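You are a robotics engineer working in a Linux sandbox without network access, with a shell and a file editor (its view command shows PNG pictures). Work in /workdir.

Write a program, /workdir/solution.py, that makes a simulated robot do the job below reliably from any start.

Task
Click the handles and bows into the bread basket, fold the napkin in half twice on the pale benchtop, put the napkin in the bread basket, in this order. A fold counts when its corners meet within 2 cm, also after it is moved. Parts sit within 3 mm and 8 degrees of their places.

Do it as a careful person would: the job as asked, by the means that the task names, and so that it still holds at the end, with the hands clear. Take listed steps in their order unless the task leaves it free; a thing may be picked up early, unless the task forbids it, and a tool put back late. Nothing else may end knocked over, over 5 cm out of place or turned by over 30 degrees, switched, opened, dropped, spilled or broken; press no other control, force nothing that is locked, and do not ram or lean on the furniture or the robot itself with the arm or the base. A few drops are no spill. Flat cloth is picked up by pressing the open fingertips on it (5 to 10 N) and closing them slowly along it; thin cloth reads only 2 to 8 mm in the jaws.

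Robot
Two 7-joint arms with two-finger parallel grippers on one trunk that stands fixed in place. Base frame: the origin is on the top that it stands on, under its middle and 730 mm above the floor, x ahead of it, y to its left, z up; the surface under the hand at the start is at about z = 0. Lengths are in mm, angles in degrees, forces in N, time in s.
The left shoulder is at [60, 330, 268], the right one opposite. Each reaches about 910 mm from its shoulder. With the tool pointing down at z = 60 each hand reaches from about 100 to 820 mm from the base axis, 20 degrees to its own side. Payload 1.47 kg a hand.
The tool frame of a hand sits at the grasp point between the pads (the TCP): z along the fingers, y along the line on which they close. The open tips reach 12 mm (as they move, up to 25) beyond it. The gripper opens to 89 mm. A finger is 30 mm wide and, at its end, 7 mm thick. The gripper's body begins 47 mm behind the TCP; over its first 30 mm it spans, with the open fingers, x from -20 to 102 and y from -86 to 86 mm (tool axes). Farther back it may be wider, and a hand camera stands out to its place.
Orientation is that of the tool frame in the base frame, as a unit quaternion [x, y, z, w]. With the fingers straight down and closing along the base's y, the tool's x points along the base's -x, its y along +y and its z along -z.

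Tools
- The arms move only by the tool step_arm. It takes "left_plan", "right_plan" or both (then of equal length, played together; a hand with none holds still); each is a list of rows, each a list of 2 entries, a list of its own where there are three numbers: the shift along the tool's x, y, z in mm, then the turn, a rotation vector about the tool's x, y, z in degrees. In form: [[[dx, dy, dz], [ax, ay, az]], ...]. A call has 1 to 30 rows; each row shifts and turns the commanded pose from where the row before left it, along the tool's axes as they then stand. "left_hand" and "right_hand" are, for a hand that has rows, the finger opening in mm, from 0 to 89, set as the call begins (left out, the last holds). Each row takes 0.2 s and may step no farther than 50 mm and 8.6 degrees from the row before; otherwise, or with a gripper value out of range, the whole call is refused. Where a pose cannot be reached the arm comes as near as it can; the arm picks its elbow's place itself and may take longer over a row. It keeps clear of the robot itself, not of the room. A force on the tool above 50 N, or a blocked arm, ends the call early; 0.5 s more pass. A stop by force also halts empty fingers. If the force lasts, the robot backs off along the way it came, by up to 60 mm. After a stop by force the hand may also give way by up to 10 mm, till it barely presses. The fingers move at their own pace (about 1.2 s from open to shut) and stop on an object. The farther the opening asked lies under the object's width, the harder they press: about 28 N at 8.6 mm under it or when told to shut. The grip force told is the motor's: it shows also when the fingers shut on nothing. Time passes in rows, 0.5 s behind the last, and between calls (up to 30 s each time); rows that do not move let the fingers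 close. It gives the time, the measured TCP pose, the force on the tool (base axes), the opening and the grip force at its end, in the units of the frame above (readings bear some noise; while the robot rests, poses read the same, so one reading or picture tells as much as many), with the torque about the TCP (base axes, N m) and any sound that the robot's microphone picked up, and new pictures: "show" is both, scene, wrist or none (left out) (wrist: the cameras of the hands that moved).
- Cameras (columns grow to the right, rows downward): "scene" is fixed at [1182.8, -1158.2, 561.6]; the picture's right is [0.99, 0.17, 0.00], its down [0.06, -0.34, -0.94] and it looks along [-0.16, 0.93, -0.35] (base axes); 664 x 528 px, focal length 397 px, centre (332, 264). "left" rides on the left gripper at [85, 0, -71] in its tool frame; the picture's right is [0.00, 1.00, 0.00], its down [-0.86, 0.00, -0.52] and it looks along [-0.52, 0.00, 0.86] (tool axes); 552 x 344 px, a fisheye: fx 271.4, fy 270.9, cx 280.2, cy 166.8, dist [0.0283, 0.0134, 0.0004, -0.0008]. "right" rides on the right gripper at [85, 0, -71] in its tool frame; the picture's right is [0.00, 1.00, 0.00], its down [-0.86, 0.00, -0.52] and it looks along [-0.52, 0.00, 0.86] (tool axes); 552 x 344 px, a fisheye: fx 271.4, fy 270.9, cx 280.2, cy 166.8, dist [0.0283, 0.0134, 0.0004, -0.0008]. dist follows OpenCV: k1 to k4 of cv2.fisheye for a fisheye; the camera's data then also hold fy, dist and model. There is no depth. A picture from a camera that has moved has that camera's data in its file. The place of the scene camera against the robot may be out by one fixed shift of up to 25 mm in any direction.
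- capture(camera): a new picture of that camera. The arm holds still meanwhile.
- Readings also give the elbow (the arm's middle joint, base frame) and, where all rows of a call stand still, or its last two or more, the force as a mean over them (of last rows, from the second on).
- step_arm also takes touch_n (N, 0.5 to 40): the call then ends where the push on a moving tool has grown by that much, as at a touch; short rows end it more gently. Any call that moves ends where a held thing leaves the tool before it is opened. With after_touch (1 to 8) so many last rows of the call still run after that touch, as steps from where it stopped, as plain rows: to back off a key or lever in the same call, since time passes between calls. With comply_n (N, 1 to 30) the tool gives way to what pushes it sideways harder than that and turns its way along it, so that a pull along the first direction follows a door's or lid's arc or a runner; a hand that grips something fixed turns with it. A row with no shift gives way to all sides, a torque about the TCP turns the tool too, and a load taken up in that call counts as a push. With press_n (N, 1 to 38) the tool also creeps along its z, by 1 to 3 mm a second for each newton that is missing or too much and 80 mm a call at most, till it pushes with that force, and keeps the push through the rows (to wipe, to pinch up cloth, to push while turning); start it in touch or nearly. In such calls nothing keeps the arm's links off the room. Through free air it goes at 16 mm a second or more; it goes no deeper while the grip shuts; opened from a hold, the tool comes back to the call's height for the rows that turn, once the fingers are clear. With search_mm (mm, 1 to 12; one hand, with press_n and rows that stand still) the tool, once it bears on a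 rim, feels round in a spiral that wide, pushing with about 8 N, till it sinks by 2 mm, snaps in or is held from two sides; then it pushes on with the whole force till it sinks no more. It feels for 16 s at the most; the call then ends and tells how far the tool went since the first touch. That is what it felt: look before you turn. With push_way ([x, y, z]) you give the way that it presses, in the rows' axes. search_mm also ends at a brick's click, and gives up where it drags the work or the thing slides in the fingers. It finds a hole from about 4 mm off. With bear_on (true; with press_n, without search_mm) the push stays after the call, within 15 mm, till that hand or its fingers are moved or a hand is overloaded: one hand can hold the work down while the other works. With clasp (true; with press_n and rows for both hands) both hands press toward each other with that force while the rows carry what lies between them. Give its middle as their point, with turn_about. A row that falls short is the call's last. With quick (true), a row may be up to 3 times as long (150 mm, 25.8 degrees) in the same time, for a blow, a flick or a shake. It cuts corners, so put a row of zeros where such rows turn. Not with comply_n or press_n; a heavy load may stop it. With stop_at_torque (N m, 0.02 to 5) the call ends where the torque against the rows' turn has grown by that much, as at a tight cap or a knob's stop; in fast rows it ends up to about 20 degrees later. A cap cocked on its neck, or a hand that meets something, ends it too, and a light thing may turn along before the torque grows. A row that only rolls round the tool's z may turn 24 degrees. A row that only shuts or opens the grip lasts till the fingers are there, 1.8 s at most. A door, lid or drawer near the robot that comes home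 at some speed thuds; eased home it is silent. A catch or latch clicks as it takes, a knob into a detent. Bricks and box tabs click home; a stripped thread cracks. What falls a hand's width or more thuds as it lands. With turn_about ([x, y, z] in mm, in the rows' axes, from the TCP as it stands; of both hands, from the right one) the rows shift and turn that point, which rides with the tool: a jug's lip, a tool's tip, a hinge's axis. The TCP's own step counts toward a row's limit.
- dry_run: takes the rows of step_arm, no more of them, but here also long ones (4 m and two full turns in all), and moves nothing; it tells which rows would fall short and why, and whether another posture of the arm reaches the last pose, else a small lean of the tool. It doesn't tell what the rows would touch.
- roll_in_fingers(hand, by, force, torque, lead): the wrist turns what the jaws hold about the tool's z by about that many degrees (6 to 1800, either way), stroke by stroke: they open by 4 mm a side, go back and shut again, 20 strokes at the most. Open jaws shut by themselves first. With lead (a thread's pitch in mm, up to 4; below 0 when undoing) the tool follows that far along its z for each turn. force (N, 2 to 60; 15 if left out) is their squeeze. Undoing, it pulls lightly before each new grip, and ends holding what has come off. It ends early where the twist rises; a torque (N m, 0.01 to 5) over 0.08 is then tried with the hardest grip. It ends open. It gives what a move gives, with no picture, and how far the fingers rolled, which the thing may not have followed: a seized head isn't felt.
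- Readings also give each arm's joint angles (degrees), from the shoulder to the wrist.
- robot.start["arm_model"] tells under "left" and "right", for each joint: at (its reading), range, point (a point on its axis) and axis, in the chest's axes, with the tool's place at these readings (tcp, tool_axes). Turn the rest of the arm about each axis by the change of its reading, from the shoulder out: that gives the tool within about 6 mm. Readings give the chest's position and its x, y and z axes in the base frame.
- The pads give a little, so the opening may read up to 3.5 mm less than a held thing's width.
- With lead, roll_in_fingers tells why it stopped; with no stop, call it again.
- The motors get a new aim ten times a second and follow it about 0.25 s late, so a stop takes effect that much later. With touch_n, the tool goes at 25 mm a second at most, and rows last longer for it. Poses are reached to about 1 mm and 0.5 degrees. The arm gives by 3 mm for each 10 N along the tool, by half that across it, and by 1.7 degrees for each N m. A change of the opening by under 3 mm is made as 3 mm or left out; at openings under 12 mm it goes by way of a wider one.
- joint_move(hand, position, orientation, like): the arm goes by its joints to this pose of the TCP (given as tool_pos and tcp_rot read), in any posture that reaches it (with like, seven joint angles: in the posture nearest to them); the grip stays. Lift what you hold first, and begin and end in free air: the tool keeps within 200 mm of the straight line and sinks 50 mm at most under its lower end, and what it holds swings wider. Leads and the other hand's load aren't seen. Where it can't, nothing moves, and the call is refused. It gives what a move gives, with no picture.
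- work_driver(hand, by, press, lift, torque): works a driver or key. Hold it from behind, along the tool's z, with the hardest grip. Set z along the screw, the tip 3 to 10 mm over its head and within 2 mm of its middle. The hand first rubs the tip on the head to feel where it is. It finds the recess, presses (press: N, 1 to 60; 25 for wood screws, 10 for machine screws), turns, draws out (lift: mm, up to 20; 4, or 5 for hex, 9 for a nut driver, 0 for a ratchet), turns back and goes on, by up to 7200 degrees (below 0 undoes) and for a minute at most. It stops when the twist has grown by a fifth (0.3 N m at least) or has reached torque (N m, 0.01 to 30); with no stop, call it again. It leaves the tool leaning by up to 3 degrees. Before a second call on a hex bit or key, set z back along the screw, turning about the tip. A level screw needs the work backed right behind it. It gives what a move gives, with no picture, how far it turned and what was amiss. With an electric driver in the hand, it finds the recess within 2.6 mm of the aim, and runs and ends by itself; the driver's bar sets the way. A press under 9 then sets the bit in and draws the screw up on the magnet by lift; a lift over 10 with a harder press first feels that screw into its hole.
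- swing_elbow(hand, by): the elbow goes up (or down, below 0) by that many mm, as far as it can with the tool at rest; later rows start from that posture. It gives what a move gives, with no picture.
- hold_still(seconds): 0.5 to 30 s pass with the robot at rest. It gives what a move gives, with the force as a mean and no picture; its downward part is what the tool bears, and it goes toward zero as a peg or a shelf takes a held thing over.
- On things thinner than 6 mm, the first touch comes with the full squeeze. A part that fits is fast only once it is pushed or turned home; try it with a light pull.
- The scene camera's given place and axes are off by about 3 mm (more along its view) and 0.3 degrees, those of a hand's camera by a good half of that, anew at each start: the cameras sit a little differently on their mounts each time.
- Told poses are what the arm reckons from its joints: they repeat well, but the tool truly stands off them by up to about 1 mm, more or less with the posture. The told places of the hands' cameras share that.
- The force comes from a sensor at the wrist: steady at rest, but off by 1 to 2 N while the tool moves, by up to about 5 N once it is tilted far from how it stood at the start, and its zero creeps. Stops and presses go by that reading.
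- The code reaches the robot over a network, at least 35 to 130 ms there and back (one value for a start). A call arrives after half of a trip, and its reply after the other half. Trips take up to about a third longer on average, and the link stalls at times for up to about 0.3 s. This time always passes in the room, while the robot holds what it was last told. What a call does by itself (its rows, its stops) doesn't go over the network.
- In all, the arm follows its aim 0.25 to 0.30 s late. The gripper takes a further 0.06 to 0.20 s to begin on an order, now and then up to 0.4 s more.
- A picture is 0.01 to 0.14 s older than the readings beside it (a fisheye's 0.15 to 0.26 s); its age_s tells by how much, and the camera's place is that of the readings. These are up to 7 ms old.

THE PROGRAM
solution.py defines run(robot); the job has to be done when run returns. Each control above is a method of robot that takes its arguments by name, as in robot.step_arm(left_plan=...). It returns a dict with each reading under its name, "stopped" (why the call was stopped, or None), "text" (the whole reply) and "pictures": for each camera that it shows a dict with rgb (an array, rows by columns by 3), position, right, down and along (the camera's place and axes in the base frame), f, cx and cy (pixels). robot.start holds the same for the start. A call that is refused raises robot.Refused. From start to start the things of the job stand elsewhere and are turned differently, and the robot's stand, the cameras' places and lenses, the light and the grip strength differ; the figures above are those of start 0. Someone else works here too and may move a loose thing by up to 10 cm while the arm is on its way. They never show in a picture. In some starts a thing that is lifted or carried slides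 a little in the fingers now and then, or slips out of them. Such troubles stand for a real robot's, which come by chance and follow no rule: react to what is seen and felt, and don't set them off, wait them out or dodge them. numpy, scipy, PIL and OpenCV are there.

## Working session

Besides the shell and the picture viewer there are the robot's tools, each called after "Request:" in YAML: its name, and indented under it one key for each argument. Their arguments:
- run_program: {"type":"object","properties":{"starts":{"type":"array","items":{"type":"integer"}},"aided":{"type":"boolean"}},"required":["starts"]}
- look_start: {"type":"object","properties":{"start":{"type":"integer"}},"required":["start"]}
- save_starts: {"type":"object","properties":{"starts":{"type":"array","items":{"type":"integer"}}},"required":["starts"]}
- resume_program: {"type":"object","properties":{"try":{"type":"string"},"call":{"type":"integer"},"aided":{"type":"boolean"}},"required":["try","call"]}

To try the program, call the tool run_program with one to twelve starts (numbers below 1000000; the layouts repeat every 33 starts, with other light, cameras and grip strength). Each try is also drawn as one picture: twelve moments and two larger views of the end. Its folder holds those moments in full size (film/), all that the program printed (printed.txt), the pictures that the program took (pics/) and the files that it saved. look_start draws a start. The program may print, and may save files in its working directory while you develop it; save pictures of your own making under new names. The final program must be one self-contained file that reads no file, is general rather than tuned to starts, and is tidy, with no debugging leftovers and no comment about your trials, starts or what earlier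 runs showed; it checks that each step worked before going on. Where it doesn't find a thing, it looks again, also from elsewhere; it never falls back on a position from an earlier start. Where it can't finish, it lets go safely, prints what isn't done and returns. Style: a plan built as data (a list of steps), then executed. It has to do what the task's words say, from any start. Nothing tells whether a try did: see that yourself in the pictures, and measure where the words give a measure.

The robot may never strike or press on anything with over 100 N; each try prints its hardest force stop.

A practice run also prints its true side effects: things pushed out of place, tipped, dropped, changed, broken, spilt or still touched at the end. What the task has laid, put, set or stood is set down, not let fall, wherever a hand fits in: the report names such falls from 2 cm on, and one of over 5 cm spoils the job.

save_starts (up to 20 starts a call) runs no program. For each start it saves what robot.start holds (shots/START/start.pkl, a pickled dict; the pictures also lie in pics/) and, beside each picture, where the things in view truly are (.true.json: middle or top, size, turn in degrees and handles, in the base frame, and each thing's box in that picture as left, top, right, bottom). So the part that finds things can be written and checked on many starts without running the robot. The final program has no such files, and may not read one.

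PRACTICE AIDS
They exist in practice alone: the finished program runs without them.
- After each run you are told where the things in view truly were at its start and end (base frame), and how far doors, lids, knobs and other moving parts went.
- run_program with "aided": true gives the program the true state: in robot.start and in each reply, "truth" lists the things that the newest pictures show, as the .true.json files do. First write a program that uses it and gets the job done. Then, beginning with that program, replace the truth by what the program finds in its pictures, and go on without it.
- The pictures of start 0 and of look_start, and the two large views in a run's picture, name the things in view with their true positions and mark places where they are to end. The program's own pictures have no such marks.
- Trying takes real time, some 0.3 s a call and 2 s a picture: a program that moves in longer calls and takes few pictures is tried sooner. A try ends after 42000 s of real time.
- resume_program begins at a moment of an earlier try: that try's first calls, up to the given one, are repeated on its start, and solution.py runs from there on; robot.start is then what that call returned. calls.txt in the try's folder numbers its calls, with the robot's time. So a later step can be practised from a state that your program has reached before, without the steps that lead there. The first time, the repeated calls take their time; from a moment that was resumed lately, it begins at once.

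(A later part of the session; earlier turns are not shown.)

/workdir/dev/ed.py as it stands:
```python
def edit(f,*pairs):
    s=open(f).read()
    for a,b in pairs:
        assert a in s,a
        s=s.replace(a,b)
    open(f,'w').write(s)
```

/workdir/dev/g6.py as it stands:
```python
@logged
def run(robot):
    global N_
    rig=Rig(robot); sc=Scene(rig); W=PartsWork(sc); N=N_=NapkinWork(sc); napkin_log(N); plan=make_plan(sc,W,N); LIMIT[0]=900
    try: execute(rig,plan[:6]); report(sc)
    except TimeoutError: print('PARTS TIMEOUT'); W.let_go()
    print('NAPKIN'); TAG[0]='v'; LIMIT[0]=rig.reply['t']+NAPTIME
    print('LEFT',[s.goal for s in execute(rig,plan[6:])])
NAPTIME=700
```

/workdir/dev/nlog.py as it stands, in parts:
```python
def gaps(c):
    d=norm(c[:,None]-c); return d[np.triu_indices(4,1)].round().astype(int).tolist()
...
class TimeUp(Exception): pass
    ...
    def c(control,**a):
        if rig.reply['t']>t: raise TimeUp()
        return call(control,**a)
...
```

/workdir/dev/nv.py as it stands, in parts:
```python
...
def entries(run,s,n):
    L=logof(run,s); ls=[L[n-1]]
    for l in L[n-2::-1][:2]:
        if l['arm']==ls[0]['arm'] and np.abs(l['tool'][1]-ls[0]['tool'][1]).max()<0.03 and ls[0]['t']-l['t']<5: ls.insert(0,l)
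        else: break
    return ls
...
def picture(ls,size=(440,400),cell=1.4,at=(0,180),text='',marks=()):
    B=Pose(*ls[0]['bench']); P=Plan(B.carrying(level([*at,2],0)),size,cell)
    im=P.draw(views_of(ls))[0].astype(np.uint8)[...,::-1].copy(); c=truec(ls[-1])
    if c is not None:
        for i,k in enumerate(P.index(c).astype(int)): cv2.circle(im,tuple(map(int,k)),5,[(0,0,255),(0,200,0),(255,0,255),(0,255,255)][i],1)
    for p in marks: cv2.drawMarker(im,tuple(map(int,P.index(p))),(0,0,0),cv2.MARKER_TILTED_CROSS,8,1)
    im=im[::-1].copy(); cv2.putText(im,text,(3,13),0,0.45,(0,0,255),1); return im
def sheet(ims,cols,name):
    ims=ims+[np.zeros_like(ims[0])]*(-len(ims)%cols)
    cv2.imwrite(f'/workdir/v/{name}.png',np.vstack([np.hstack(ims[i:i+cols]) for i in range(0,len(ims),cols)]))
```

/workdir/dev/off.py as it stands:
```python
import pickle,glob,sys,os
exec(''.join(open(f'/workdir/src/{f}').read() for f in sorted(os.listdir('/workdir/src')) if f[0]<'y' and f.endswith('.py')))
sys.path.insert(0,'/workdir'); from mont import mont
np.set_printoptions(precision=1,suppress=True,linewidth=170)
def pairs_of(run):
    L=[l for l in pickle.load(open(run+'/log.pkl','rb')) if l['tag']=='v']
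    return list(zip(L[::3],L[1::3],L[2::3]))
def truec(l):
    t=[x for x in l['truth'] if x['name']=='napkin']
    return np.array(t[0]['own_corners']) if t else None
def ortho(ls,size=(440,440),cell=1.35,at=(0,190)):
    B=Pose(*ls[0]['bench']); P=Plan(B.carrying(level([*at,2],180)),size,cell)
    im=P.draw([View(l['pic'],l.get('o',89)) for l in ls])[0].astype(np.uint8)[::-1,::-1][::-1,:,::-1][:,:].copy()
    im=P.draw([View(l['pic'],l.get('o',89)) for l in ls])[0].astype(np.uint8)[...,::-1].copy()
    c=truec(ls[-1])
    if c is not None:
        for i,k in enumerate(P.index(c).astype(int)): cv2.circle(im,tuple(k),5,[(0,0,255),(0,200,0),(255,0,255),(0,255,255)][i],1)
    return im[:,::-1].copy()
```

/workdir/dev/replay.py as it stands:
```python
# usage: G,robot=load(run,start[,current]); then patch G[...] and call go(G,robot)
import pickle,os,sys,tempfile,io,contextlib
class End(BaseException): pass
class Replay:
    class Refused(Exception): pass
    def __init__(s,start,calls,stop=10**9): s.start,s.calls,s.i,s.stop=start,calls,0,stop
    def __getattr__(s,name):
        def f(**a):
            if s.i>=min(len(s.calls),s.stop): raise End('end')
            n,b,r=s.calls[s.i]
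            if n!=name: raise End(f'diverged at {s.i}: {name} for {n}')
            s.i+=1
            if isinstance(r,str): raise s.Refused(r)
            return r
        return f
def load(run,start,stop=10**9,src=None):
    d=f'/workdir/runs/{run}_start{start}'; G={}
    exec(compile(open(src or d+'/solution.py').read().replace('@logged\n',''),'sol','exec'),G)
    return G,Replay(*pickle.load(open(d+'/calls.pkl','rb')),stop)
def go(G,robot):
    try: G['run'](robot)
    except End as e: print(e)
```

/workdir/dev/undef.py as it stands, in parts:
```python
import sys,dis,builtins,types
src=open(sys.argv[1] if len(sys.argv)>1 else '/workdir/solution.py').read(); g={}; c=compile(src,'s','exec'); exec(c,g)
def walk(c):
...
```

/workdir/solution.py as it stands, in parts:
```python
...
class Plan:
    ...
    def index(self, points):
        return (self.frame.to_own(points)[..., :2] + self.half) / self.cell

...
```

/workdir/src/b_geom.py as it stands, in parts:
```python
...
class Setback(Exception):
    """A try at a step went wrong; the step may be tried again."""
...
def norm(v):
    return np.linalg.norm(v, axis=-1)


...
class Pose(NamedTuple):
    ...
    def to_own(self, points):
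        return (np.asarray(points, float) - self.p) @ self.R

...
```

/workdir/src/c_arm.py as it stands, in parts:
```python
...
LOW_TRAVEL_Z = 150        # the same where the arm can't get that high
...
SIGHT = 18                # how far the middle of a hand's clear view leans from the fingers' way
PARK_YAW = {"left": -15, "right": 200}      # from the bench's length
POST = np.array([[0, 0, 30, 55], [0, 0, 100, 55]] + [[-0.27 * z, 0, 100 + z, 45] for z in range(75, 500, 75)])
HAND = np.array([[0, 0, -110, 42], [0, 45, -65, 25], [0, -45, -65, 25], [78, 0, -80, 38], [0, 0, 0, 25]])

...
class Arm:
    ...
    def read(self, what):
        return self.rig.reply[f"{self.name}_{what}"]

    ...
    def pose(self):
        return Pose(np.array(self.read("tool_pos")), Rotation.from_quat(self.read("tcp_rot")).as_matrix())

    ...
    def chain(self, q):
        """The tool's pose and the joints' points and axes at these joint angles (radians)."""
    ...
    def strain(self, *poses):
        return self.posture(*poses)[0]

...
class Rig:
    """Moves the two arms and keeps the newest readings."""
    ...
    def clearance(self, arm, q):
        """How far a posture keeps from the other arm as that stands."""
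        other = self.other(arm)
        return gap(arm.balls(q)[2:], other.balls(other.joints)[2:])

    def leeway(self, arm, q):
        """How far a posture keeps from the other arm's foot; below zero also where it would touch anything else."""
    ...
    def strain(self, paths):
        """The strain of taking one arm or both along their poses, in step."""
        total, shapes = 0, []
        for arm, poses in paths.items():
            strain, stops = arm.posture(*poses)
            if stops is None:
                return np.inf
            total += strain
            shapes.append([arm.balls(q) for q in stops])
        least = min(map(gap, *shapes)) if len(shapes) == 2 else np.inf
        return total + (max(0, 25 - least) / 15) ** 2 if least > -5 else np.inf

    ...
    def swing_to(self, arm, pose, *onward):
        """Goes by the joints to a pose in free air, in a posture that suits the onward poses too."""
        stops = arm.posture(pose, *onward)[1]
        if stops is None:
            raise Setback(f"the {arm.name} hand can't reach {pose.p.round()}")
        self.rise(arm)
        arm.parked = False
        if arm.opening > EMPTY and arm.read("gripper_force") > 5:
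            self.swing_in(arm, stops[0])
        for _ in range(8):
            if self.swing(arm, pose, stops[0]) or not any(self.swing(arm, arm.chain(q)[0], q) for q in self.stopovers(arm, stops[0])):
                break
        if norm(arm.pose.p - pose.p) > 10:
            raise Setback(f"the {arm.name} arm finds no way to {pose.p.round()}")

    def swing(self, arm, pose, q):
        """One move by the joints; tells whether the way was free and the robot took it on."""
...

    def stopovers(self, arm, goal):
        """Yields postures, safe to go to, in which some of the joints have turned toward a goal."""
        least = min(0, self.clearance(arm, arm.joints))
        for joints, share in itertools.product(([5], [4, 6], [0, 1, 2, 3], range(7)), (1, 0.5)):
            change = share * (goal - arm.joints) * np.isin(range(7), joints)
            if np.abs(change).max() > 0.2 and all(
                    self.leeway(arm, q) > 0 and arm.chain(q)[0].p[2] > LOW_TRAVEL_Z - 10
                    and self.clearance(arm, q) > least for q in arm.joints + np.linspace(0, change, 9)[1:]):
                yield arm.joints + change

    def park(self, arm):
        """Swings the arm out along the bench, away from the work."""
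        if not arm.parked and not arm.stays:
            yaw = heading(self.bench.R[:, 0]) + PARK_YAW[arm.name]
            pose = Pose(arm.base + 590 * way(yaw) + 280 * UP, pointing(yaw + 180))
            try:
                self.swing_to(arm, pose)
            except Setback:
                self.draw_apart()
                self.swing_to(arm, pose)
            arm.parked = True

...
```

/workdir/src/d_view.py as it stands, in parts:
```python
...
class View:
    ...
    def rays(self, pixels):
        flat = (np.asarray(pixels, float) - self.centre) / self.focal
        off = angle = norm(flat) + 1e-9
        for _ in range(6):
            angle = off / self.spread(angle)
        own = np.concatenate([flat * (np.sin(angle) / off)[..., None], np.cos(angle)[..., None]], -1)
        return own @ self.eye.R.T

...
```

```bash
cd /workdir && cat > /tmp/e1.py <<'E'
exec(open('/workdir/dev/ed.py').read())
s=open('/workdir/src/c_arm.py').read()
a=s.index('    def stopovers'); b=s.index('    def park')
s=s[:a]+'''    def stopovers(self, arm, goal):
        """Yields postures, safe to go to, on the way to a goal; first those from which the rest of the way is free too."""
        start = arm.joints
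        least = min(0, self.clearance(arm, start), self.clearance(arm, goal) - 1)

        def free(a, b):
            return np.abs(b - a).max() > 0.2 and all(self.leeway(arm, q) > 0 and arm.chain(q)[0].p[2] > LOW_TRAVEL_Z - 10
                                                     and self.clearance(arm, q) > least for q in np.linspace(a, b, 9)[1:])

        partway = [start + share * (goal - start) * np.isin(range(7), joints)
                   for joints, share in itertools.product(([5], [4, 6], [0, 1, 2, 3], range(7)), (1, 0.5))]
        aside = [q + np.radians(np.pad(detour, (0, 5))) for detour in DETOURS for q in partway]
        yield from (q for q in aside if free(start, q) and free(q, goal))
        yield from (q for q in partway if free(start, q))

'''+s[b:]
s=s.replace('''PARK_YAW = {"left": -15, "right": 200}      # from the bench's length
''','''PARK_YAW = {"left": -15, "right": 200}      # from the bench's length
DETOURS = [(0, 0), (25, 0), (-25, 0), (0, -20), (50, 0), (-50, 0)]      # of the first two joints, where the straight way isn't free
''')
open('/workdir/src/c_arm.py','w').write(s)
E
python3 /tmp/e1.py; ./mk.sh dev/dbg.py dev/plog.py dev/plog2.py dev/ts.py dev/nlog.py dev/g6.py >/dev/null; cat > /tmp/r2.py <<'E'
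exec(open('/workdir/dev/replay.py').read())
import re,time
new={}; exec(open('/workdir/solution.py').read().replace('@logged\n',''),new)
for st in map(int,sys.argv[1:]):
    G,R=load(118,st); np=G['np']; Rig=G['Rig']; so=Rig.stopovers; seen=[]
    def stop(s,arm,goal):
        t=time.time(); q=next(new['Rig'].stopovers(s,arm,goal),None); old=next(so(s,arm,goal),None)
        f=lambda x: None if x is None else np.degrees(x).round().astype(int).tolist()
        cl=lambda a,b: round(min(s.clearance(arm,x) for x in np.linspace(a,b,12)))
        print(st,R.i,arm.name,f(arm.joints),'->',f(goal),cl(arm.joints,goal),'\n     old',f(old),old is not None and cl(old,goal),'new',f(q),q is not None and (cl(arm.joints,q),cl(q,goal)),'%.1fs'%(time.time()-t),file=sys.stderr)
        return so(s,arm,goal)
    Rig.stopovers=stop
    with contextlib.redirect_stdout(io.StringIO()):
        try: go(G,R)
        except Exception as e: print('exc',repr(e),file=sys.stderr)
E
(python3 /tmp/r2.py 100 110 146 & python3 /tmp/r2.py 131 136 ; wait) 2>&1 | cut -c1-200 | head -70
```

```text
100 61 right [65, 4, 19, 125, 5, 40, 154] -> [94, -7, 0, 133, -52, 37, -93] -23 
     old [65, 4, 19, 125, -24, 40, 30] -33 new [94, -7, 0, 133, 5, 40, 154] (40, 0) 0.0s
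100 62 right [60, 4, 23, 125, -24, 40, 31] -> [94, -7, 0, 133, -52, 37, -93] -33 
     old None False new [36, 4, 23, 125, -24, 37, 31] (0, 20) 0.0s
exc TypeError("lies_flat() missing 2 required positional arguments: 'hem' and 'yaw'")
110 62 right [69, 4, 15, 125, 5, 41, 155] -> [94, -7, 0, 133, -53, 38, -93] -24 
     old [69, 4, 15, 125, -24, 41, 31] -33 new [44, 4, 15, 125, 5, 38, 155] (40, -3) 0.1s
110 63 right [64, 4, 19, 125, -24, 41, 32] -> [94, -7, 0, 133, -53, 38, -93] -33 
     old None False new [40, 4, 19, 125, -24, 38, 32] (1, 20) 0.0s
exc TypeError("lies_flat() missing 2 required positional arguments: 'hem' and 'yaw'")
131 207 left [0, -48, 6, 163, 5, 92, 2] -> [60, -3, 0, 147, 161, -73, -18] 275 
     old [0, -48, 6, 163, 5, -73, 2] 275 new [0, -48, 6, 163, 5, -73, 2] (449, 275) 0.0s
131 269 right [64, -6, 5, 129, -4, 40, 12] -> [72, 20, 0, 98, 14, 60, 96] 47 
     old [64, -6, 5, 129, -4, 60, 12] 47 new [64, -6, 5, 129, -4, 60, 12] (112, 47) 0.0s
131 271 right [64, -6, 6, 129, -4, 60, 12] -> [72, 20, 0, 98, 14, 60, 96] 47 
     old [64, -6, 6, 129, 14, 60, 96] 47 new [64, -6, 6, 129, 14, 60, 96] (130, 47) 0.0s
131 273 right [59, -6, 10, 128, 14, 60, 96] -> [72, 20, 0, 98, 14, 60, 96] 47 
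     old [72, 20, 0, 98, 14, 60, 96] 46 new [66, 7, 5, 113, 14, 60, 96] (88, 47) 0.0s
131 276 right [60, 7, 11, 113, 13, 60, 96] -> [72, 20, 0, 98, 14, 60, 96] 47 
     old [72, 20, 0, 98, 13, 60, 96] 47 new [35, 7, 11, 113, 13, 60, 96] (88, 47) 0.0s
131 279 right [60, 7, 11, 113, 13, 60, 96] -> [74, 16, 0, 106, 11, 50, 128] 42 
     old [60, 7, 11, 113, 11, 60, 128] 42 new [60, 7, 11, 113, 11, 60, 128] (88, 42) 0.0s
131 281 right [61, 7, 10, 113, 11, 60, 128] -> [74, 16, 0, 106, 11, 50, 128] 42 
     old [74, 16, 0, 106, 11, 60, 128] 42 new [36, 7, 10, 113, 11, 50, 128] (97, 42) 0.1s
131 286 right [72, 16, 2, 106, 11, 50, 128] -> [72, 26, 0, 89, 12, 70, 68] 30 
     old [72, 16, 2, 106, 11, 70, 128] 30 new [72, 16, 2, 106, 11, 70, 128] (43, 30) 0.0s
131 288 right [72, 16, 3, 106, 10, 69, 128] -> [72, 26, 0, 89, 12, 70, 68] 30 
     old [72, 16, 3, 106, 12, 69, 68] 28 new [72, 16, 3, 106, 12, 69, 68] (42, 28) 0.0s
131 290 right [69, 16, 6, 106, 11, 69, 69] -> [72, 26, 0, 89, 12, 70, 68] 29 
     old [72, 26, 0, 89, 11, 69, 69] 30 new [44, 16, 6, 106, 11, 70, 69] (43, 30) 0.0s
131 292 right [71, 26, 2, 89, 10, 69, 69] -> [72, 26, 0, 89, 12, 70, 68] 30 
     old None False new [46, 26, 2, 89, 10, 70, 69] (34, 30) 0.0s
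146 168 left [31, -15, -8, 130, 12, 76, -131] -> [88, -34, 0, 152, -10, 77, 152] 243 
     old [31, -15, -8, 130, -10, 76, 152] 243 new [31, -15, -8, 130, -10, 76, 152] (380, 243) 0.0s
146 174 left [86, -31, 1, 156, -10, 71, 152] -> [31, -19, 0, 149, 24, 95, 23] 241 
     old [86, -31, 1, 156, -10, 95, 152] 290 new [86, -31, 1, 156, -10, 95, 152] (241, 290) 0.0s
146 176 left [83, -32, 4, 156, -9, 95, 151] -> [31, -19, 0, 149, 24, 95, 23] 290 
     old [83, -32, 4, 156, 24, 95, 23] 274 new [83, -32, 4, 156, 24, 95, 23] (283, 274) 0.0s
146 286 right [-84, -16, -6, 160, -138, -64, 4] -> [75, -8, 0, 126, -21, 58, 85] 130 
     old [-84, -16, -6, 160, -21, -64, 85] 130 new [-84, -16, -6, 160, -21, -64, 85] (438, 130) 0.0s
146 449 right [89, -6, 5, 134, -16, 63, 133] -> [58, -6, 0, 132, 29, 74, 45] 111 
     old [58, -6, 0, 132, -16, 63, 133] 170 new [58, -6, 0, 132, -16, 63, 133] (110, 170) 0.0s
131 635 right [-2, -24, -20, 122, -6, 78, -49] -> [81, 32, 0, 62, -14, 75, 53] -36 
     old [-2, -24, -20, 122, -14, 78, 53] -36 new [-2, -24, -20, 122, -14, 78, 53] (459, -36) 0.0s
131 636 right [-1, -24, -20, 122, -14, 79, 53] -> [81, 32, 0, 62, -14, 75, 53] -36 
     old [40, 4, -10, 92, -14, 79, 53] -36 new [40, 4, -10, 92, -14, 79, 53] (433, -36) 0.0s
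131 637 right [32, 4, -2, 92, -15, 79, 54] -> [81, 32, 0, 62, -14, 75, 53] -36 
     old [56, 18, -1, 77, -15, 79, 54] -36 new [56, 18, -1, 77, -15, 79, 54] (256, -36) 0.0s
131 638 right [55, 18, 0, 77, -15, 79, 54] -> [81, 32, 0, 62, -14, 75, 53] -36 
     old [68, 25, 0, 69, -15, 79, 54] -36 new [68, 25, 0, 69, -15, 79, 54] (123, -36) 0.0s
131 639 right [67, 24, 1, 70, -16, 78, 54] -> [81, 32, 0, 62, -14, 75, 53] -36 
     old None False new [42, 24, 1, 70, -16, 75, 54] (124, -36) 0.1s
146 515 right [7, -17, 9, 119, 20, 83, -108] -> [36, -41, 0, 158, 0, 63, -25] -23 
     old [7, -17, 9, 119, 20, 63, -108] -31 new [36, -41, 0, 158, 20, 83, -108] (11, 1) 0.0s
146 517 right [6, -17, 9, 119, 0, 83, -26] -> [36, -41, 0, 158, 0, 63, -25] -15 
     old [6, -17, 9, 119, 0, 63, -26] -23 new [36, -41, 0, 158, 0, 83, -26] (10, 1) 0.0s
146 518 right [6, -17, 9, 118, 0, 64, -25] -> [36, -41, 0, 158, 0, 63, -25] -23 
     old [21, -29, 5, 138, 0, 64, -25] -24 new [11, -41, 0, 158, 0, 64, -25] (64, 1) 0.1s
146 519 right [21, -29, 4, 138, 0, 64, -25] -> [36, -41, 0, 158, 0, 63, -25] -24 
     old None False new [11, -41, 0, 158, 0, 64, -25] (19, 1) 0.1s
131 868 right [-11, -40, -19, 133, -13, 83, 6] -> [81, 32, 0, 62, -14, 75, 53] -36 
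     old [-11, -40, -19, 133, -14, 83, 53] -36 new [-11, -40, -19, 133, -14, 83, 53] (446, -36) 0.0s
131 869 right [-12, -40, -18, 133, -13, 82, 52] -> [81, 32, 0, 62, -14, 75, 53] -36 
     old [34, -4, -9, 97, -13, 82, 52] -36 new [34, -4, -9, 97, -13, 82, 52] (444, -36) 0.0s
131 870 right [32, -4, -7, 98, -13, 82, 52] -> [81, 32, 0, 62, -14, 75, 53] -36 
     old [56, 14, -3, 80, -13, 82, 52] -36 new [56, 14, -3, 80, -13, 82, 52] (281, -36) 0.0s
131 871 right [55, 14, -2, 80, -14, 83, 53] -> [81, 32, 0, 62, -14, 75, 53] -36 
     old [68, 23, -1, 71, -14, 83, 53] -36 new [68, 23, -1, 71, -14, 83, 53] (136, -36) 0.0s
131 872 right [67, 23, 0, 71, -14, 83, 53] -> [81, 32, 0, 62, -14, 75, 53] -36 
     old None False new [42, 23, 0, 71, -14, 75, 53] (137, -36) 0.1s
```

```bash
cd /workdir && python3 - <<'E'
exec(open('/workdir/dev/ed.py').read())
edit('/workdir/src/c_arm.py',
('''        if stops is None:
            raise Setback(f"the {arm.name} hand can't reach {pose.p.round()}")
''','''        if stops is None or self.clearance(arm, stops[0]) < min(-10, self.clearance(arm, arm.joints)):
            raise Setback(f"the {arm.name} hand can't reach {pose.p.round()}")
'''),('for _ in range(8):\n            if self.swing(','for _ in range(6):\n            if self.swing('))
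E
cat > /tmp/r3.py <<'E'
exec(open('/workdir/dev/replay.py').read())
G,R=load(118,146); np=G['np']; N=G['NapkinWork']; wa=N.ways_across; Rig=G['Rig']; sa=N.stand_across
def P(*a): print(*a,file=sys.stderr)
def ways(s,middle,span,front):
    w=wa(s,middle,span,front); P('ways front',front.name,len(w),'middle',s.rig.bench.to_own(middle.p).round(),span)
    for paths,line in w: P('    ',round(s.rig.strain(paths),1),s.rig.bench.to_own(line.p).round(),round(G['heading'](line.R[:,0])-s.scene.yaw))
    pickle.dump(([(tuple(b.pose),b.half) for b in s.rig.boxes],tuple(middle),span),open('/tmp/w146.pkl','wb'))
    return w
N.ways_across=ways
def stand(s,*a):
    i=R.i
    try: return sa(s,*a)
    finally:
        for n,b,r in R.calls[i:R.i]:
            P(n,{k:(np.round(v).tolist() if k in('position','like') else len(v) if 'plan' in k else v) for k,v in b.items() if k!='orientation'},r if isinstance(r,str) else r['text'][:900] if n=='dry_run' else r['stopped'])
        raise End('done')
N.stand_across=stand
with contextlib.redirect_stdout(io.StringIO()): go(G,R)
E
python3 /tmp/r3.py 2>&1 | cut -c1-700
```

```text
ways front left 0 middle [ 1. 96.  0.] 136.00000000000006
ways front right 5 middle [ 1. 96.  0.] 136.00000000000006
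     3.8 [ 1. 96.  0.] -181
     3.4 [46. 95.  0.] -181
     4.9 [ 1. 96.  0.] -206
     5.0 [46. 95.  0.] -206
     6.2 [-44.  96.   0.] -206
joint_move {'hand': 'left', 'position': [214.0, 899.0, 280.0], 'like': [-75.0, 23.0, -0.0, 78.0, -0.0, 79.0, -0.0]} None
joint_move {'hand': 'right', 'position': [464.0, -325.0, 190.0], 'like': [1.0, -10.0, 0.0, 134.0, -0.0, 56.0, 1.0]} None
dry_run {'right_plan': 1} every row is in reach
step_arm {'right_plan': 3} None
joint_move {'hand': 'left', 'position': [290.0, -123.0, 150.0], 'like': [63.0, 12.0, -0.0, 116.0, -0.0, 52.0, -118.0]} None
dry_run {'left_plan': 10, 'right_plan': 10} left hand would fall short: row 2 (row 2: the arm would meet the other arm; short by 34.0 mm and 0.0 degrees; another posture of the arm reaches the last pose)
dry_run {'left_plan': 10, 'right_plan': 10} left hand would fall short: row 2 (row 2: the arm would meet the other arm; short by 34.0 mm and 0.0 degrees; another posture of the arm reaches the last pose)
dry_run {'left_plan': 10, 'right_plan': 10} left hand would fall short: row 2, 7, 8, 9, 10 (row 2: the arm would meet the other arm; short by 34.0 mm and 0.0 degrees; another posture of the arm reaches the last pose)
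dry_run {'left_plan': 10, 'right_plan': 10} left hand would fall short: row 2, 8, 9, 10 (row 2: the arm would meet the other arm; short by 34.0 mm and 0.0 degrees; another posture of the arm reaches the last pose)
dry_run {'left_plan': 10, 'right_plan': 10} left hand would fall short: row 2 (row 2: the arm would meet the other arm; short by 34.0 mm and 0.0 degrees; another posture of the arm reaches the last pose)
```

```bash
cd /workdir && for s in runs/116_start*; do echo $s; grep -A9 "pinch 40 .*,.*(" $s/log.txt | grep -B1 -A8 "('l'.*('r'" | grep -v "let go\|^done" | sed "s/^ *//; s/, /,/g; s/'//g" | cut -c1-150 | head -24; done; ls dev/j*.py; cat dev/j2.py | head -70
```

```text
runs/116_start101
pinch 40 [(l,c3:131,[3,45],13.3),(r,c3:169,[-3,182],13.9)]
pinch 44 [(l,c3:131,[3,45],9.2),(r,c3:169,[-3,182],3.1)]
hanging t303 n29 [[-111,104,1],[-92,29,33],[-127,49,18],[-146,124,32]] d[84,60,51,43,109,78]
landed t308 n30 [[-73,98,1],[5,25,1],[-33,52,1],[-24,132,2]] d[107,61,60,47,111,80]
NAP t322 n32 [[-74,97,1],[5,25,1],[-33,53,1],[-25,131,3]] d[107,60,60,48,111,79] area 0.34 rect [201,190]
check: the napkin measures [201. 190.] and is not folded square
NAP t343 n36 [[-74,97,1],[5,25,1],[-33,53,1],[-25,131,3]] d[107,60,60,48,111,79] area 0.34 rect [201,190]
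pinch 58 [(r,c3:132,[107,130],2.7)]
runs/116_start103
runs/116_start104
pinch 40 [(l,c2:145,[-5,40],13.7),(r,c2:199,[-4,178],13.7)]
pinch 44 [(l,c2:145,[-5,40],3.2),(r,c2:199,[-4,178],3.6)]
hanging t701 n59 [[-107,34,22],[-123,43,21],[-136,36,31],[-136,32,36]] d[18,30,32,18,23,7]
landed t706 n60 [[-21,30,1],[-25,32,4],[-28,32,17],[-21,27,10]] d[5,17,9,13,9,11]
NAP t719 n62 [[-21,30,1],[-25,32,4],[-28,32,17],[-21,27,11]] d[5,17,10,13,9,10] area 0.28 rect [162,161]
NAP t737 n66 [[-21,30,1],[-25,32,4],[-28,32,17],[-21,27,11]] d[5,17,10,13,9,10] area 0.28 rect [162,160]
pinch 58 [(r,c0:143,[98,110],4.9)]
hanging t762 n67 [[361,61,1],[359,48,5],[367,37,16],[365,36,20]] d[14,29,31,17,20,5]
runs/116_start106
pinch 40 [(l,c2:148,[-6,44],12.8),(r,c2:210,[-4,184],13.4)]
pinch 44 [(l,c2:148,[-6,44],2.9)]
lead 3.2
hanging t366 n33 [[-115,31,6],[-121,12,40],[-122,10,41],[-114,29,26]] d[39,42,20,3,22,25]
landed t370 n34 [[-42,29,2],[-11,6,1],[-13,5,1],[-13,21,1]] d[38,37,30,2,15,16]
NAP t384 n36 [[-42,29,2],[-12,7,1],[-13,5,2],[-14,20,1]] d[37,37,30,2,14,15] area 0.29 rect [173,168]
NAP t404 n40 [[-42,29,2],[-12,7,1],[-13,5,2],[-14,20,1]] d[37,37,30,2,14,15] area 0.29 rect [173,168]
pinch 58 [(r,c3:140,[95,108],9.3)]
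runs/116_start113
runs/116_start117
runs/116_start118
runs/116_start119
runs/116_start129
runs/116_start142
pinch 40 [(l,c3:106,[2,52],13.1),(r,c0:137,[-3,189],12.5)]
pinch 44 [(l,c3:106,[2,52],9.6)]
lead 2.6
hanging t335 n30 [[-54,117,12],[-61,104,1],[-111,31,32],[-136,22,27]] d[18,105,126,94,114,27]
landed t340 n31 [[-36,115,1],[-24,118,2],[-3,28,2],[22,38,12]] d[12,94,98,92,93,29]
NAP t354 n33 [[-35,113,1],[-25,115,1],[-3,27,2],[22,38,12]] d[10,92,96,91,91,29] area 0.28 rect [165,186]
check: the napkin measures [165. 186.] and is not folded square
NAP t376 n37 [[-35,113,1],[-25,115,1],[-3,27,2],[22,38,12]] d[10,92,96,91,91,29] area 0.28 rect [168,186]
runs/116_start149
pinch 40 [(l,c3:157,[11,49],14.0),(r,c0:211,[8,185],15.1)]
pinch 44 [(l,c3:157,[11,49],4.0),(r,c0:211,[8,185],3.2)]
hanging t363 n30 [[-153,39,20],[-152,40,18],[-142,34,18],[-158,33,22]] d[2,12,8,12,10,17]
landed t368 n31 [[-63,39,3],[-59,39,2],[-55,35,1],[-64,36,4]] d[4,9,3,6,6,10]
NAP t383 n33 [[-63,39,3],[-60,39,2],[-55,35,1],[-64,37,4]] d[3,9,2,6,5,10] area 0.28 rect [162,160]
NAP t404 n37 [[-63,39,3],[-60,39,2],[-55,35,1],[-64,37,4]] d[3,9,2,6,5,10] area 0.28 rect [161,161]
pinch 58 [(l,c2:145,[65,116],4.7)]
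hanging t430 n38 [[360,36,22],[358,37,20],[365,51,17],[361,8,31]] d[3,17,29,16,31,45]
runs/116_start99
dev/j1.py
dev/j2.py
dev/j3.py
def nose_plan(N,f,width=153,inset=8):
    rig=N.rig; ways=[]
    for sense in (1,-1):
        g=heading(f.R[:,1])+(0 if sense>0 else 180)
        P={a:Pose(f.to_base([0,width/2+sense*a.side*(width/2-inset),24]),pointing(g+90+90*a.side)) for a in rig.arms}
        out={a:P[a].shifted(20*a.side*way(g)+100*a.side*f.R[:,0]).lifted_to(150) for a in P}
        ways.append((rig.strain({a:[out[a],P[a].lifted_to(100),P[a],P[a].lifted_to(130)] for a in P}),P,out,rig.arms[sense>0]))
    return cheapest(ways)[0][1:]
def press_shut(rig,P,arms,w,to,F):
    rig.play({a:[STILL] for a in arms},opening=w)
    rig.glide_all({a:[P[a].lifted_to(tip_depth(w)+6)] for a in arms},stride=10)
    rig.play({a:[STILL]*5 for a in arms},press_n=F); rig.play({a:[STILL]*2 for a in arms},opening=to,press_n=F)
def up(rig,P,arms,z): rig.glide_all({a:[P[a].lifted_to(z)] for a in arms},stride=12)
def v_both(rig,P,A,B,w1=40,o1=14,w2=44,F=7):
    press_shut(rig,P,[A,B],w1,o1,F); up(rig,P,[A,B],36); press_shut(rig,P,[A,B],w2,0,F)
def v_lead(rig,P,A,B,w1=40,o1=14,w2=44,F=7,z=44):
    press_shut(rig,P,[A,B],w1,o1,F); rig.wait(B,1,opening=0,press_n=F); rig.glide_all({A:[P[A].lifted_to(36)],B:[P[B].lifted_to(z)]},stride=8); press_shut(rig,P,[A],w2,0,F)
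def v_tent(rig,P,A,B,wb=40,z=60,w2=56,F=7):
    press_shut(rig,P,[B],wb,0,F); up(rig,P,[B],z); press_shut(rig,P,[A],w2,0,F)
def stretch(N,f,F=4):
    rig=N.rig; c=strip_truth(rig,rig.arms[0]); q=f.to_own(c); o=np.argsort(q[:,0]); ends={1:q[o[2:]].mean(0),-1:q[o[:2]].mean(0)}
    mid=(ends[1][0]+ends[-1][0])/2
    at=lambda a,x,y,z: Pose(f.to_base([x,y,z]),a.pose.R)
    x0={a:a.side*max(a.side*(ends[a.side][0]-mid)-22,80)+mid for a in rig.arms}
    rig.glide_all({a:[at(a,x0[a],f.to_own(a.pose.p)[1],90),at(a,x0[a],ends[a.side][1]+77,70),at(a,x0[a],ends[a.side][1]+77,33)] for a in rig.arms},opening=0,stride=30)
    rig.play({a:[STILL]*5 for a in rig.arms},press_n=F)
    rig.glide_all({a:[at(a,a.side*(165-a.side*(ends[a.side][0]-x0[a])),77,a.pose.p[2])] for a in rig.arms},stride=12,press_n=F)
    rig.glide_all({a:[a.pose.lifted_to(90)] for a in rig.arms})
def trial_loop(N,specs,lift=115):
    rig=N.rig; L,R=rig.arms; globals().update(QUIET=True)
    c=strip_truth(rig,L); f0,o=strip_frame(rig,c,N.scene.yaw); P,out,A=nose_plan(N,f0); B=rig.other(A)
    rig.travel(A,out[A],P[A]); rig.swing_to(B,out[B],P[B]); R0={a:f0.R.T@P[a].R for a in P}; Y={a:f0.to_own(P[a].p)[1] for a in P}
    for fn,kw,du in specs:
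        c=strip_truth(rig,A); f,o=strip_frame(rig,c,N.scene.yaw)
        bottom=[min(p,key=lambda i:c[i,2]) for p in (o[:2],o[2:])]
        if not hasattr(N,'order'): N.order=np.array([[i for i in o[:2] if i!=bottom[0]][0],bottom[0],[i for i in o[2:] if i!=bottom[1]][0],bottom[1]])
        o=N.order
        def rel(k):
            q=f.to_own(k); return str(np.r_[q[o[0],0]-q[o[1],0],q[o[1],1]-q[o[0],1],q[o[3],:2]-q[o[2],:2],q[o[2],0]-q[o[0],0],q[o[2],0]+q[o[0],0]].round().astype(int).tolist()).replace(' ','')
        P={a:Pose(f.to_base([du,Y[a],24]),f.R@R0[a]) for a in P}
        rig.glide_all({a:[Pose(at_height(P[a].p+a.side*70*f.R[:,0],90),P[a].R),P[a].lifted_to(70),P[a].lifted_to(42)] for a in P},opening=40)
        fn(rig,P,A,B,**kw); up(rig,P,[A,B],40); reads=A.opening,B.opening; c1=strip_truth(rig,A)
        up(rig,P,[A,B],lift); c2=strip_truth(rig,A); keep(rig,'tent',o=A.opening,c=(c,c1,c2),order=o,fn=fn.__name__,kw=kw,du=du,reads=reads,P=tuple(P[A]),f=tuple(f),after=(A.opening,B.opening))
        print(f'T {"".join(map(str,o))} {fn.__name__[2:]} {list(kw.values())} du{du:.0f} {rel(c)} {reads} {rel(c1)} L{rel(c2)} t{rig.reply["t"]:.0f}'.replace(', ',','))
        up(rig,P,[A,B],50); N.let_go([A,B],rise=40); stretch(N,f0)
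def trials2(robot,specs,bench=(520,230,90)):
    rig,scene=rescene(robot,bench=bench); trial_loop(NapkinWork(scene),specs)
```

```bash
cd /workdir && grep -H "area 0\.\(2[5-9]\|3[0-4]\) rect \[1[5-9]" runs/11[4-8]_*/log.txt | sed 's/runs.//; s/_start/ /; s/.log.txt: *NAP//' | cut -c1-150; cat > /tmp/s2.py <<'E'
exec(open('/workdir/dev/nv.py').read())
ims=[]
for run,s,n in[(116,149,33),(116,104,62),(116,106,36),(118,162,132),(118,162,142),(116,149,43)]:
    try:
        ls=entries(run,s,n); c=truec(ls[-1]); B=Pose(*ls[0]['bench']); m=B.to_own(c.mean(0))
        ims.append(picture(ls,size=(280,280),cell=0.7,at=(m[0]+(70 if s!=162 and n!=43 else -70 if n==132 else 50),m[1]+60),text=f'{s} {gaps(c)}'))
    except Exception as e: print(s,n,e)
sheet(ims,3,'sq')
E
python3 /tmp/s2.py; grep -h "NAP" runs/116_start149/log.txt | tail -2
```

```text
116 101 t386 n42 [[366,123,6],[413,203,6],[382,162,9],[309,160,7]] d[93,42,68,52,113,74] area 0.32 rect [194,199]
116 101 t394 n45 [[366,123,6],[413,203,6],[382,162,9],[309,160,7]] d[93,42,68,52,113,74] area 0.32 rect [193,197]
116 101 t405 n48 [[366,123,6],[413,203,6],[382,162,9],[309,160,7]] d[93,42,68,52,113,74] area 0.33 rect [194,200]
116 101 t414 n51 [[366,123,6],[413,203,6],[382,162,9],[309,160,7]] d[93,42,68,52,113,74] area 0.33 rect [188,204]
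116 101 t425 n54 [[366,123,6],[413,203,6],[382,162,9],[309,160,7]] d[93,42,68,52,113,74] area 0.32 rect [195,194]
116 101 t440 n57 [[366,123,6],[413,203,6],[382,162,9],[309,160,7]] d[93,42,68,52,113,74] area 0.32 rect [191,197]
116 101 t450 n60 [[366,123,6],[413,203,6],[382,162,9],[309,160,7]] d[93,42,68,52,113,74] area 0.32 rect [189,203]
116 101 t466 n63 [[366,123,6],[413,203,6],[382,162,9],[309,160,7]] d[93,42,68,52,113,74] area 0.33 rect [187,203]
116 101 t475 n66 [[366,123,6],[413,203,6],[382,162,9],[309,160,7]] d[93,42,68,52,113,74] area 0.33 rect [194,199]
116 101 t486 n69 [[366,123,6],[413,203,6],[382,162,9],[309,160,7]] d[93,42,68,52,113,74] area 0.32 rect [194,195]
116 101 t498 n72 [[366,123,6],[413,203,6],[382,162,9],[309,160,7]] d[93,42,68,52,113,74] area 0.32 rect [194,196]
116 101 t515 n75 [[366,123,6],[413,203,6],[382,162,9],[309,160,7]] d[93,42,68,52,113,74] area 0.32 rect [190,198]
116 101 t525 n78 [[366,123,6],[413,203,6],[382,162,9],[309,160,7]] d[93,42,68,52,113,74] area 0.32 rect [190,202]
116 104 t719 n62 [[-21,30,1],[-25,32,4],[-28,32,17],[-21,27,11]] d[5,17,10,13,9,10] area 0.28 rect [162,161]
116 104 t737 n66 [[-21,30,1],[-25,32,4],[-28,32,17],[-21,27,11]] d[5,17,10,13,9,10] area 0.28 rect [162,160]
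116 104 t781 n72 [[369,152,6],[372,155,10],[372,160,21],[374,167,12]] d[6,17,17,12,12,11] area 0.27 rect [163,159]
116 106 t384 n36 [[-42,29,2],[-12,7,1],[-13,5,2],[-14,20,1]] d[37,37,30,2,14,15] area 0.29 rect [173,168]
116 106 t404 n40 [[-42,29,2],[-12,7,1],[-13,5,2],[-14,20,1]] d[37,37,30,2,14,15] area 0.29 rect [173,168]
116 106 t446 n46 [[367,154,7],[392,178,6],[393,177,6],[357,153,6]] d[35,35,10,2,44,44] area 0.27 rect [181,158]
116 106 t454 n49 [[367,154,7],[392,178,6],[393,177,6],[357,153,6]] d[35,35,10,2,44,44] area 0.27 rect [183,156]
116 106 t463 n52 [[367,154,7],[392,178,6],[393,177,6],[357,153,6]] d[35,35,10,2,44,44] area 0.28 rect [177,161]
116 106 t473 n55 [[367,154,7],[392,178,6],[393,177,6],[357,153,6]] d[35,35,10,2,44,44] area 0.28 rect [177,162]
116 106 t484 n58 [[367,154,7],[392,178,6],[393,177,6],[357,153,6]] d[35,35,10,2,44,44] area 0.27 rect [179,159]
116 106 t499 n61 [[367,154,7],[392,178,6],[393,177,6],[357,153,6]] d[35,35,10,2,44,44] area 0.27 rect [179,157]
116 106 t509 n64 [[367,154,7],[392,178,6],[393,177,6],[357,153,6]] d[35,35,10,2,44,44] area 0.26 rect [175,158]
116 106 t517 n67 [[367,154,7],[392,178,6],[393,177,6],[357,153,6]] d[35,35,10,2,44,44] area 0.26 rect [180,156]
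116 106 t533 n70 [[367,154,7],[392,178,6],[393,177,6],[357,153,6]] d[35,35,10,2,44,44] area 0.28 rect [177,161]
116 106 t544 n73 [[367,154,7],[392,178,6],[393,177,6],[357,153,6]] d[35,35,10,2,44,44] area 0.27 rect [182,156]
116 106 t554 n76 [[367,154,7],[392,178,6],[393,177,6],[357,153,6]] d[35,35,10,2,44,44] area 0.28 rect [178,162]
116 106 t565 n79 [[367,154,7],[392,178,6],[393,177,6],[357,153,6]] d[35,35,10,2,44,44] area 0.27 rect [180,159]
116 106 t581 n82 [[367,154,7],[392,178,6],[393,177,6],[357,153,6]] d[35,35,10,2,44,44] area 0.26 rect [176,157]
116 113 t762 n66 [[163,42,1],[8,50,1],[159,45,4],[169,287,27]] d[155,6,246,151,287,243] area 0.32 rect [159,264]
116 117 t792 n72 [[-78,157,4],[-215,47,27],[-165,256,12],[-147,121,4]] d[177,132,78,215,103,136] area 0.32 rect [162,263]
116 117 t810 n75 [[-78,158,3],[-217,46,27],[-165,257,12],[-147,121,4]] d[180,132,78,218,105,137] area 0.34 rect [162,265]
116 119 t416 n36 [[40,135,4],[-21,224,34],[-160,85,20],[21,-8,0]] d[112,207,144,197,238,205] area 0.34 rect [199,226]
116 129 t562 n54 [[178,275,11],[158,113,23],[-6,135,1],[170,126,18]] d[164,231,149,167,18,177] area 0.29 rect [158,230]
116 129 t595 n57 [[113,281,1],[179,81,28],[9,67,1],[180,114,15]] d[212,238,180,173,35,178] area 0.30 rect [160,249]
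116 142 t354 n33 [[-35,113,1],[-25,115,1],[-3,27,2],[22,38,12]] d[10,92,96,91,91,29] area 0.28 rect [165,186]
116 142 t376 n37 [[-35,113,1],[-25,115,1],[-3,27,2],[22,38,12]] d[10,92,96,91,91,29] area 0.28 rect [168,186]
116 149 t383 n33 [[-63,39,3],[-60,39,2],[-55,35,1],[-64,37,4]] d[3,9,2,6,5,10] area 0.28 rect [162,160]
116 149 t404 n37 [[-63,39,3],[-60,39,2],[-55,35,1],[-64,37,4]] d[3,9,2,6,5,10] area 0.28 rect [161,161]
116 149 t452 n43 [[376,167,8],[370,165,8],[373,164,6],[376,166,11]] d[6,5,3,4,7,6] area 0.26 rect [162,159]
116 149 t460 n46 [[376,167,8],[370,165,8],[373,164,6],[376,166,11]] d[6,5,3,4,7,6] area 0.25 rect [161,157]
116 149 t482 n52 [[376,167,8],[370,165,8],[373,164,6],[376,166,11]] d[6,5,3,4,7,6] area 0.25 rect [163,154]
116 149 t496 n55 [[376,167,8],[370,165,8],[373,164,6],[376,166,11]] d[6,5,3,4,7,6] area 0.25 rect [161,155]
116 149 t509 n58 [[376,167,8],[370,165,8],[373,164,6],[376,166,11]] d[6,5,3,4,7,6] area 0.25 rect [163,155]
116 149 t521 n61 [[376,167,8],[370,165,8],[373,164,6],[376,166,11]] d[6,5,3,4,7,6] area 0.25 rect [160,156]
116 149 t540 n67 [[376,167,8],[370,165,8],[373,164,6],[376,166,11]] d[6,5,3,4,7,6] area 0.25 rect [164,154]
116 149 t553 n70 [[376,167,8],[370,165,8],[373,164,6],[376,166,11]] d[6,5,3,4,7,6] area 0.25 rect [161,155]
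116 149 t566 n73 [[376,167,8],[370,165,8],[373,164,6],[376,166,11]] d[6,5,3,4,7,6] area 0.25 rect [163,154]
116 149 t579 n76 [[376,167,8],[370,165,8],[373,164,6],[376,166,11]] d[6,5,3,4,7,6] area 0.25 rect [161,157]
118 136 t853 n102 [[58,235,3],[82,273,3],[-7,99,2],[-62,281,9]] d[45,151,129,195,144,190] area 0.34 rect [172,251]
118 162 t1172 n132 [[79,22,1],[88,39,3],[81,37,1],[61,24,1]] d[19,15,18,8,31,24] area 0.28 rect [169,162]
118 162 t1196 n136 [[79,22,1],[88,39,3],[81,37,1],[61,24,1]] d[19,15,18,8,31,24] area 0.28 rect [170,162]
118 162 t1245 n142 [[241,168,6],[262,151,8],[263,149,6],[281,153,6]] d[27,29,43,3,19,18] area 0.29 rect [169,168]
149 33 name 'gaps' is not defined
104 62 name 'gaps' is not defined
106 36 name 'gaps' is not defined
162 132 name 'gaps' is not defined
162 142 name 'gaps' is not defined
149 43 name 'gaps' is not defined
  NAP t579 n76 [[376,167,8],[370,165,8],[373,164,6],[376,166,11]] d[6,5,3,4,7,6] area 0.25 rect [161,157]
  NAP t587 n79 [[376,167,8],[370,165,8],[373,164,6],[376,166,11]] d[6,5,3,4,7,6] area 0.24 rect [162,152]Traceback (most recent call last):
  File "/tmp/s2.py", line 8, in <module>
    sheet(ims,3,'sq')
    ~~~~~^^^^^^^^^^^^
  File "<string>", line 27, in sheet
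IndexError: list index out of range
```

View /workdir/v/sq.png

```text
The path /workdir/v/sq.png does not exist. Please provide a valid path.
```

```bash
cd /workdir && cat >> dev/nv.py <<'E'
def gaps(c):
    d=norm(c[:,None]-c); return d[np.triu_indices(4,1)].round().astype(int).tolist()
E
python3 /tmp/s2.py; cat dev/off.py
```

```text
import pickle,glob,sys,os
exec(''.join(open(f'/workdir/src/{f}').read() for f in sorted(os.listdir('/workdir/src')) if f[0]<'y' and f.endswith('.py')))
sys.path.insert(0,'/workdir'); from mont import mont
np.set_printoptions(precision=1,suppress=True,linewidth=170)
def pairs_of(run):
    L=[l for l in pickle.load(open(run+'/log.pkl','rb')) if l['tag']=='v']
    return list(zip(L[::3],L[1::3],L[2::3]))
def truec(l):
    t=[x for x in l['truth'] if x['name']=='napkin']
    return np.array(t[0]['own_corners']) if t else None
def ortho(ls,size=(440,440),cell=1.35,at=(0,190)):
    B=Pose(*ls[0]['bench']); P=Plan(B.carrying(level([*at,2],180)),size,cell)
    im=P.draw([View(l['pic'],l.get('o',89)) for l in ls])[0].astype(np.uint8)[::-1,::-1][::-1,:,::-1][:,:].copy()
    im=P.draw([View(l['pic'],l.get('o',89)) for l in ls])[0].astype(np.uint8)[...,::-1].copy()
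    c=truec(ls[-1])
    if c is not None:
        for i,k in enumerate(P.index(c).astype(int)): cv2.circle(im,tuple(k),5,[(0,0,255),(0,200,0),(255,0,255),(0,255,255)][i],1)
    return im[:,::-1].copy()
```

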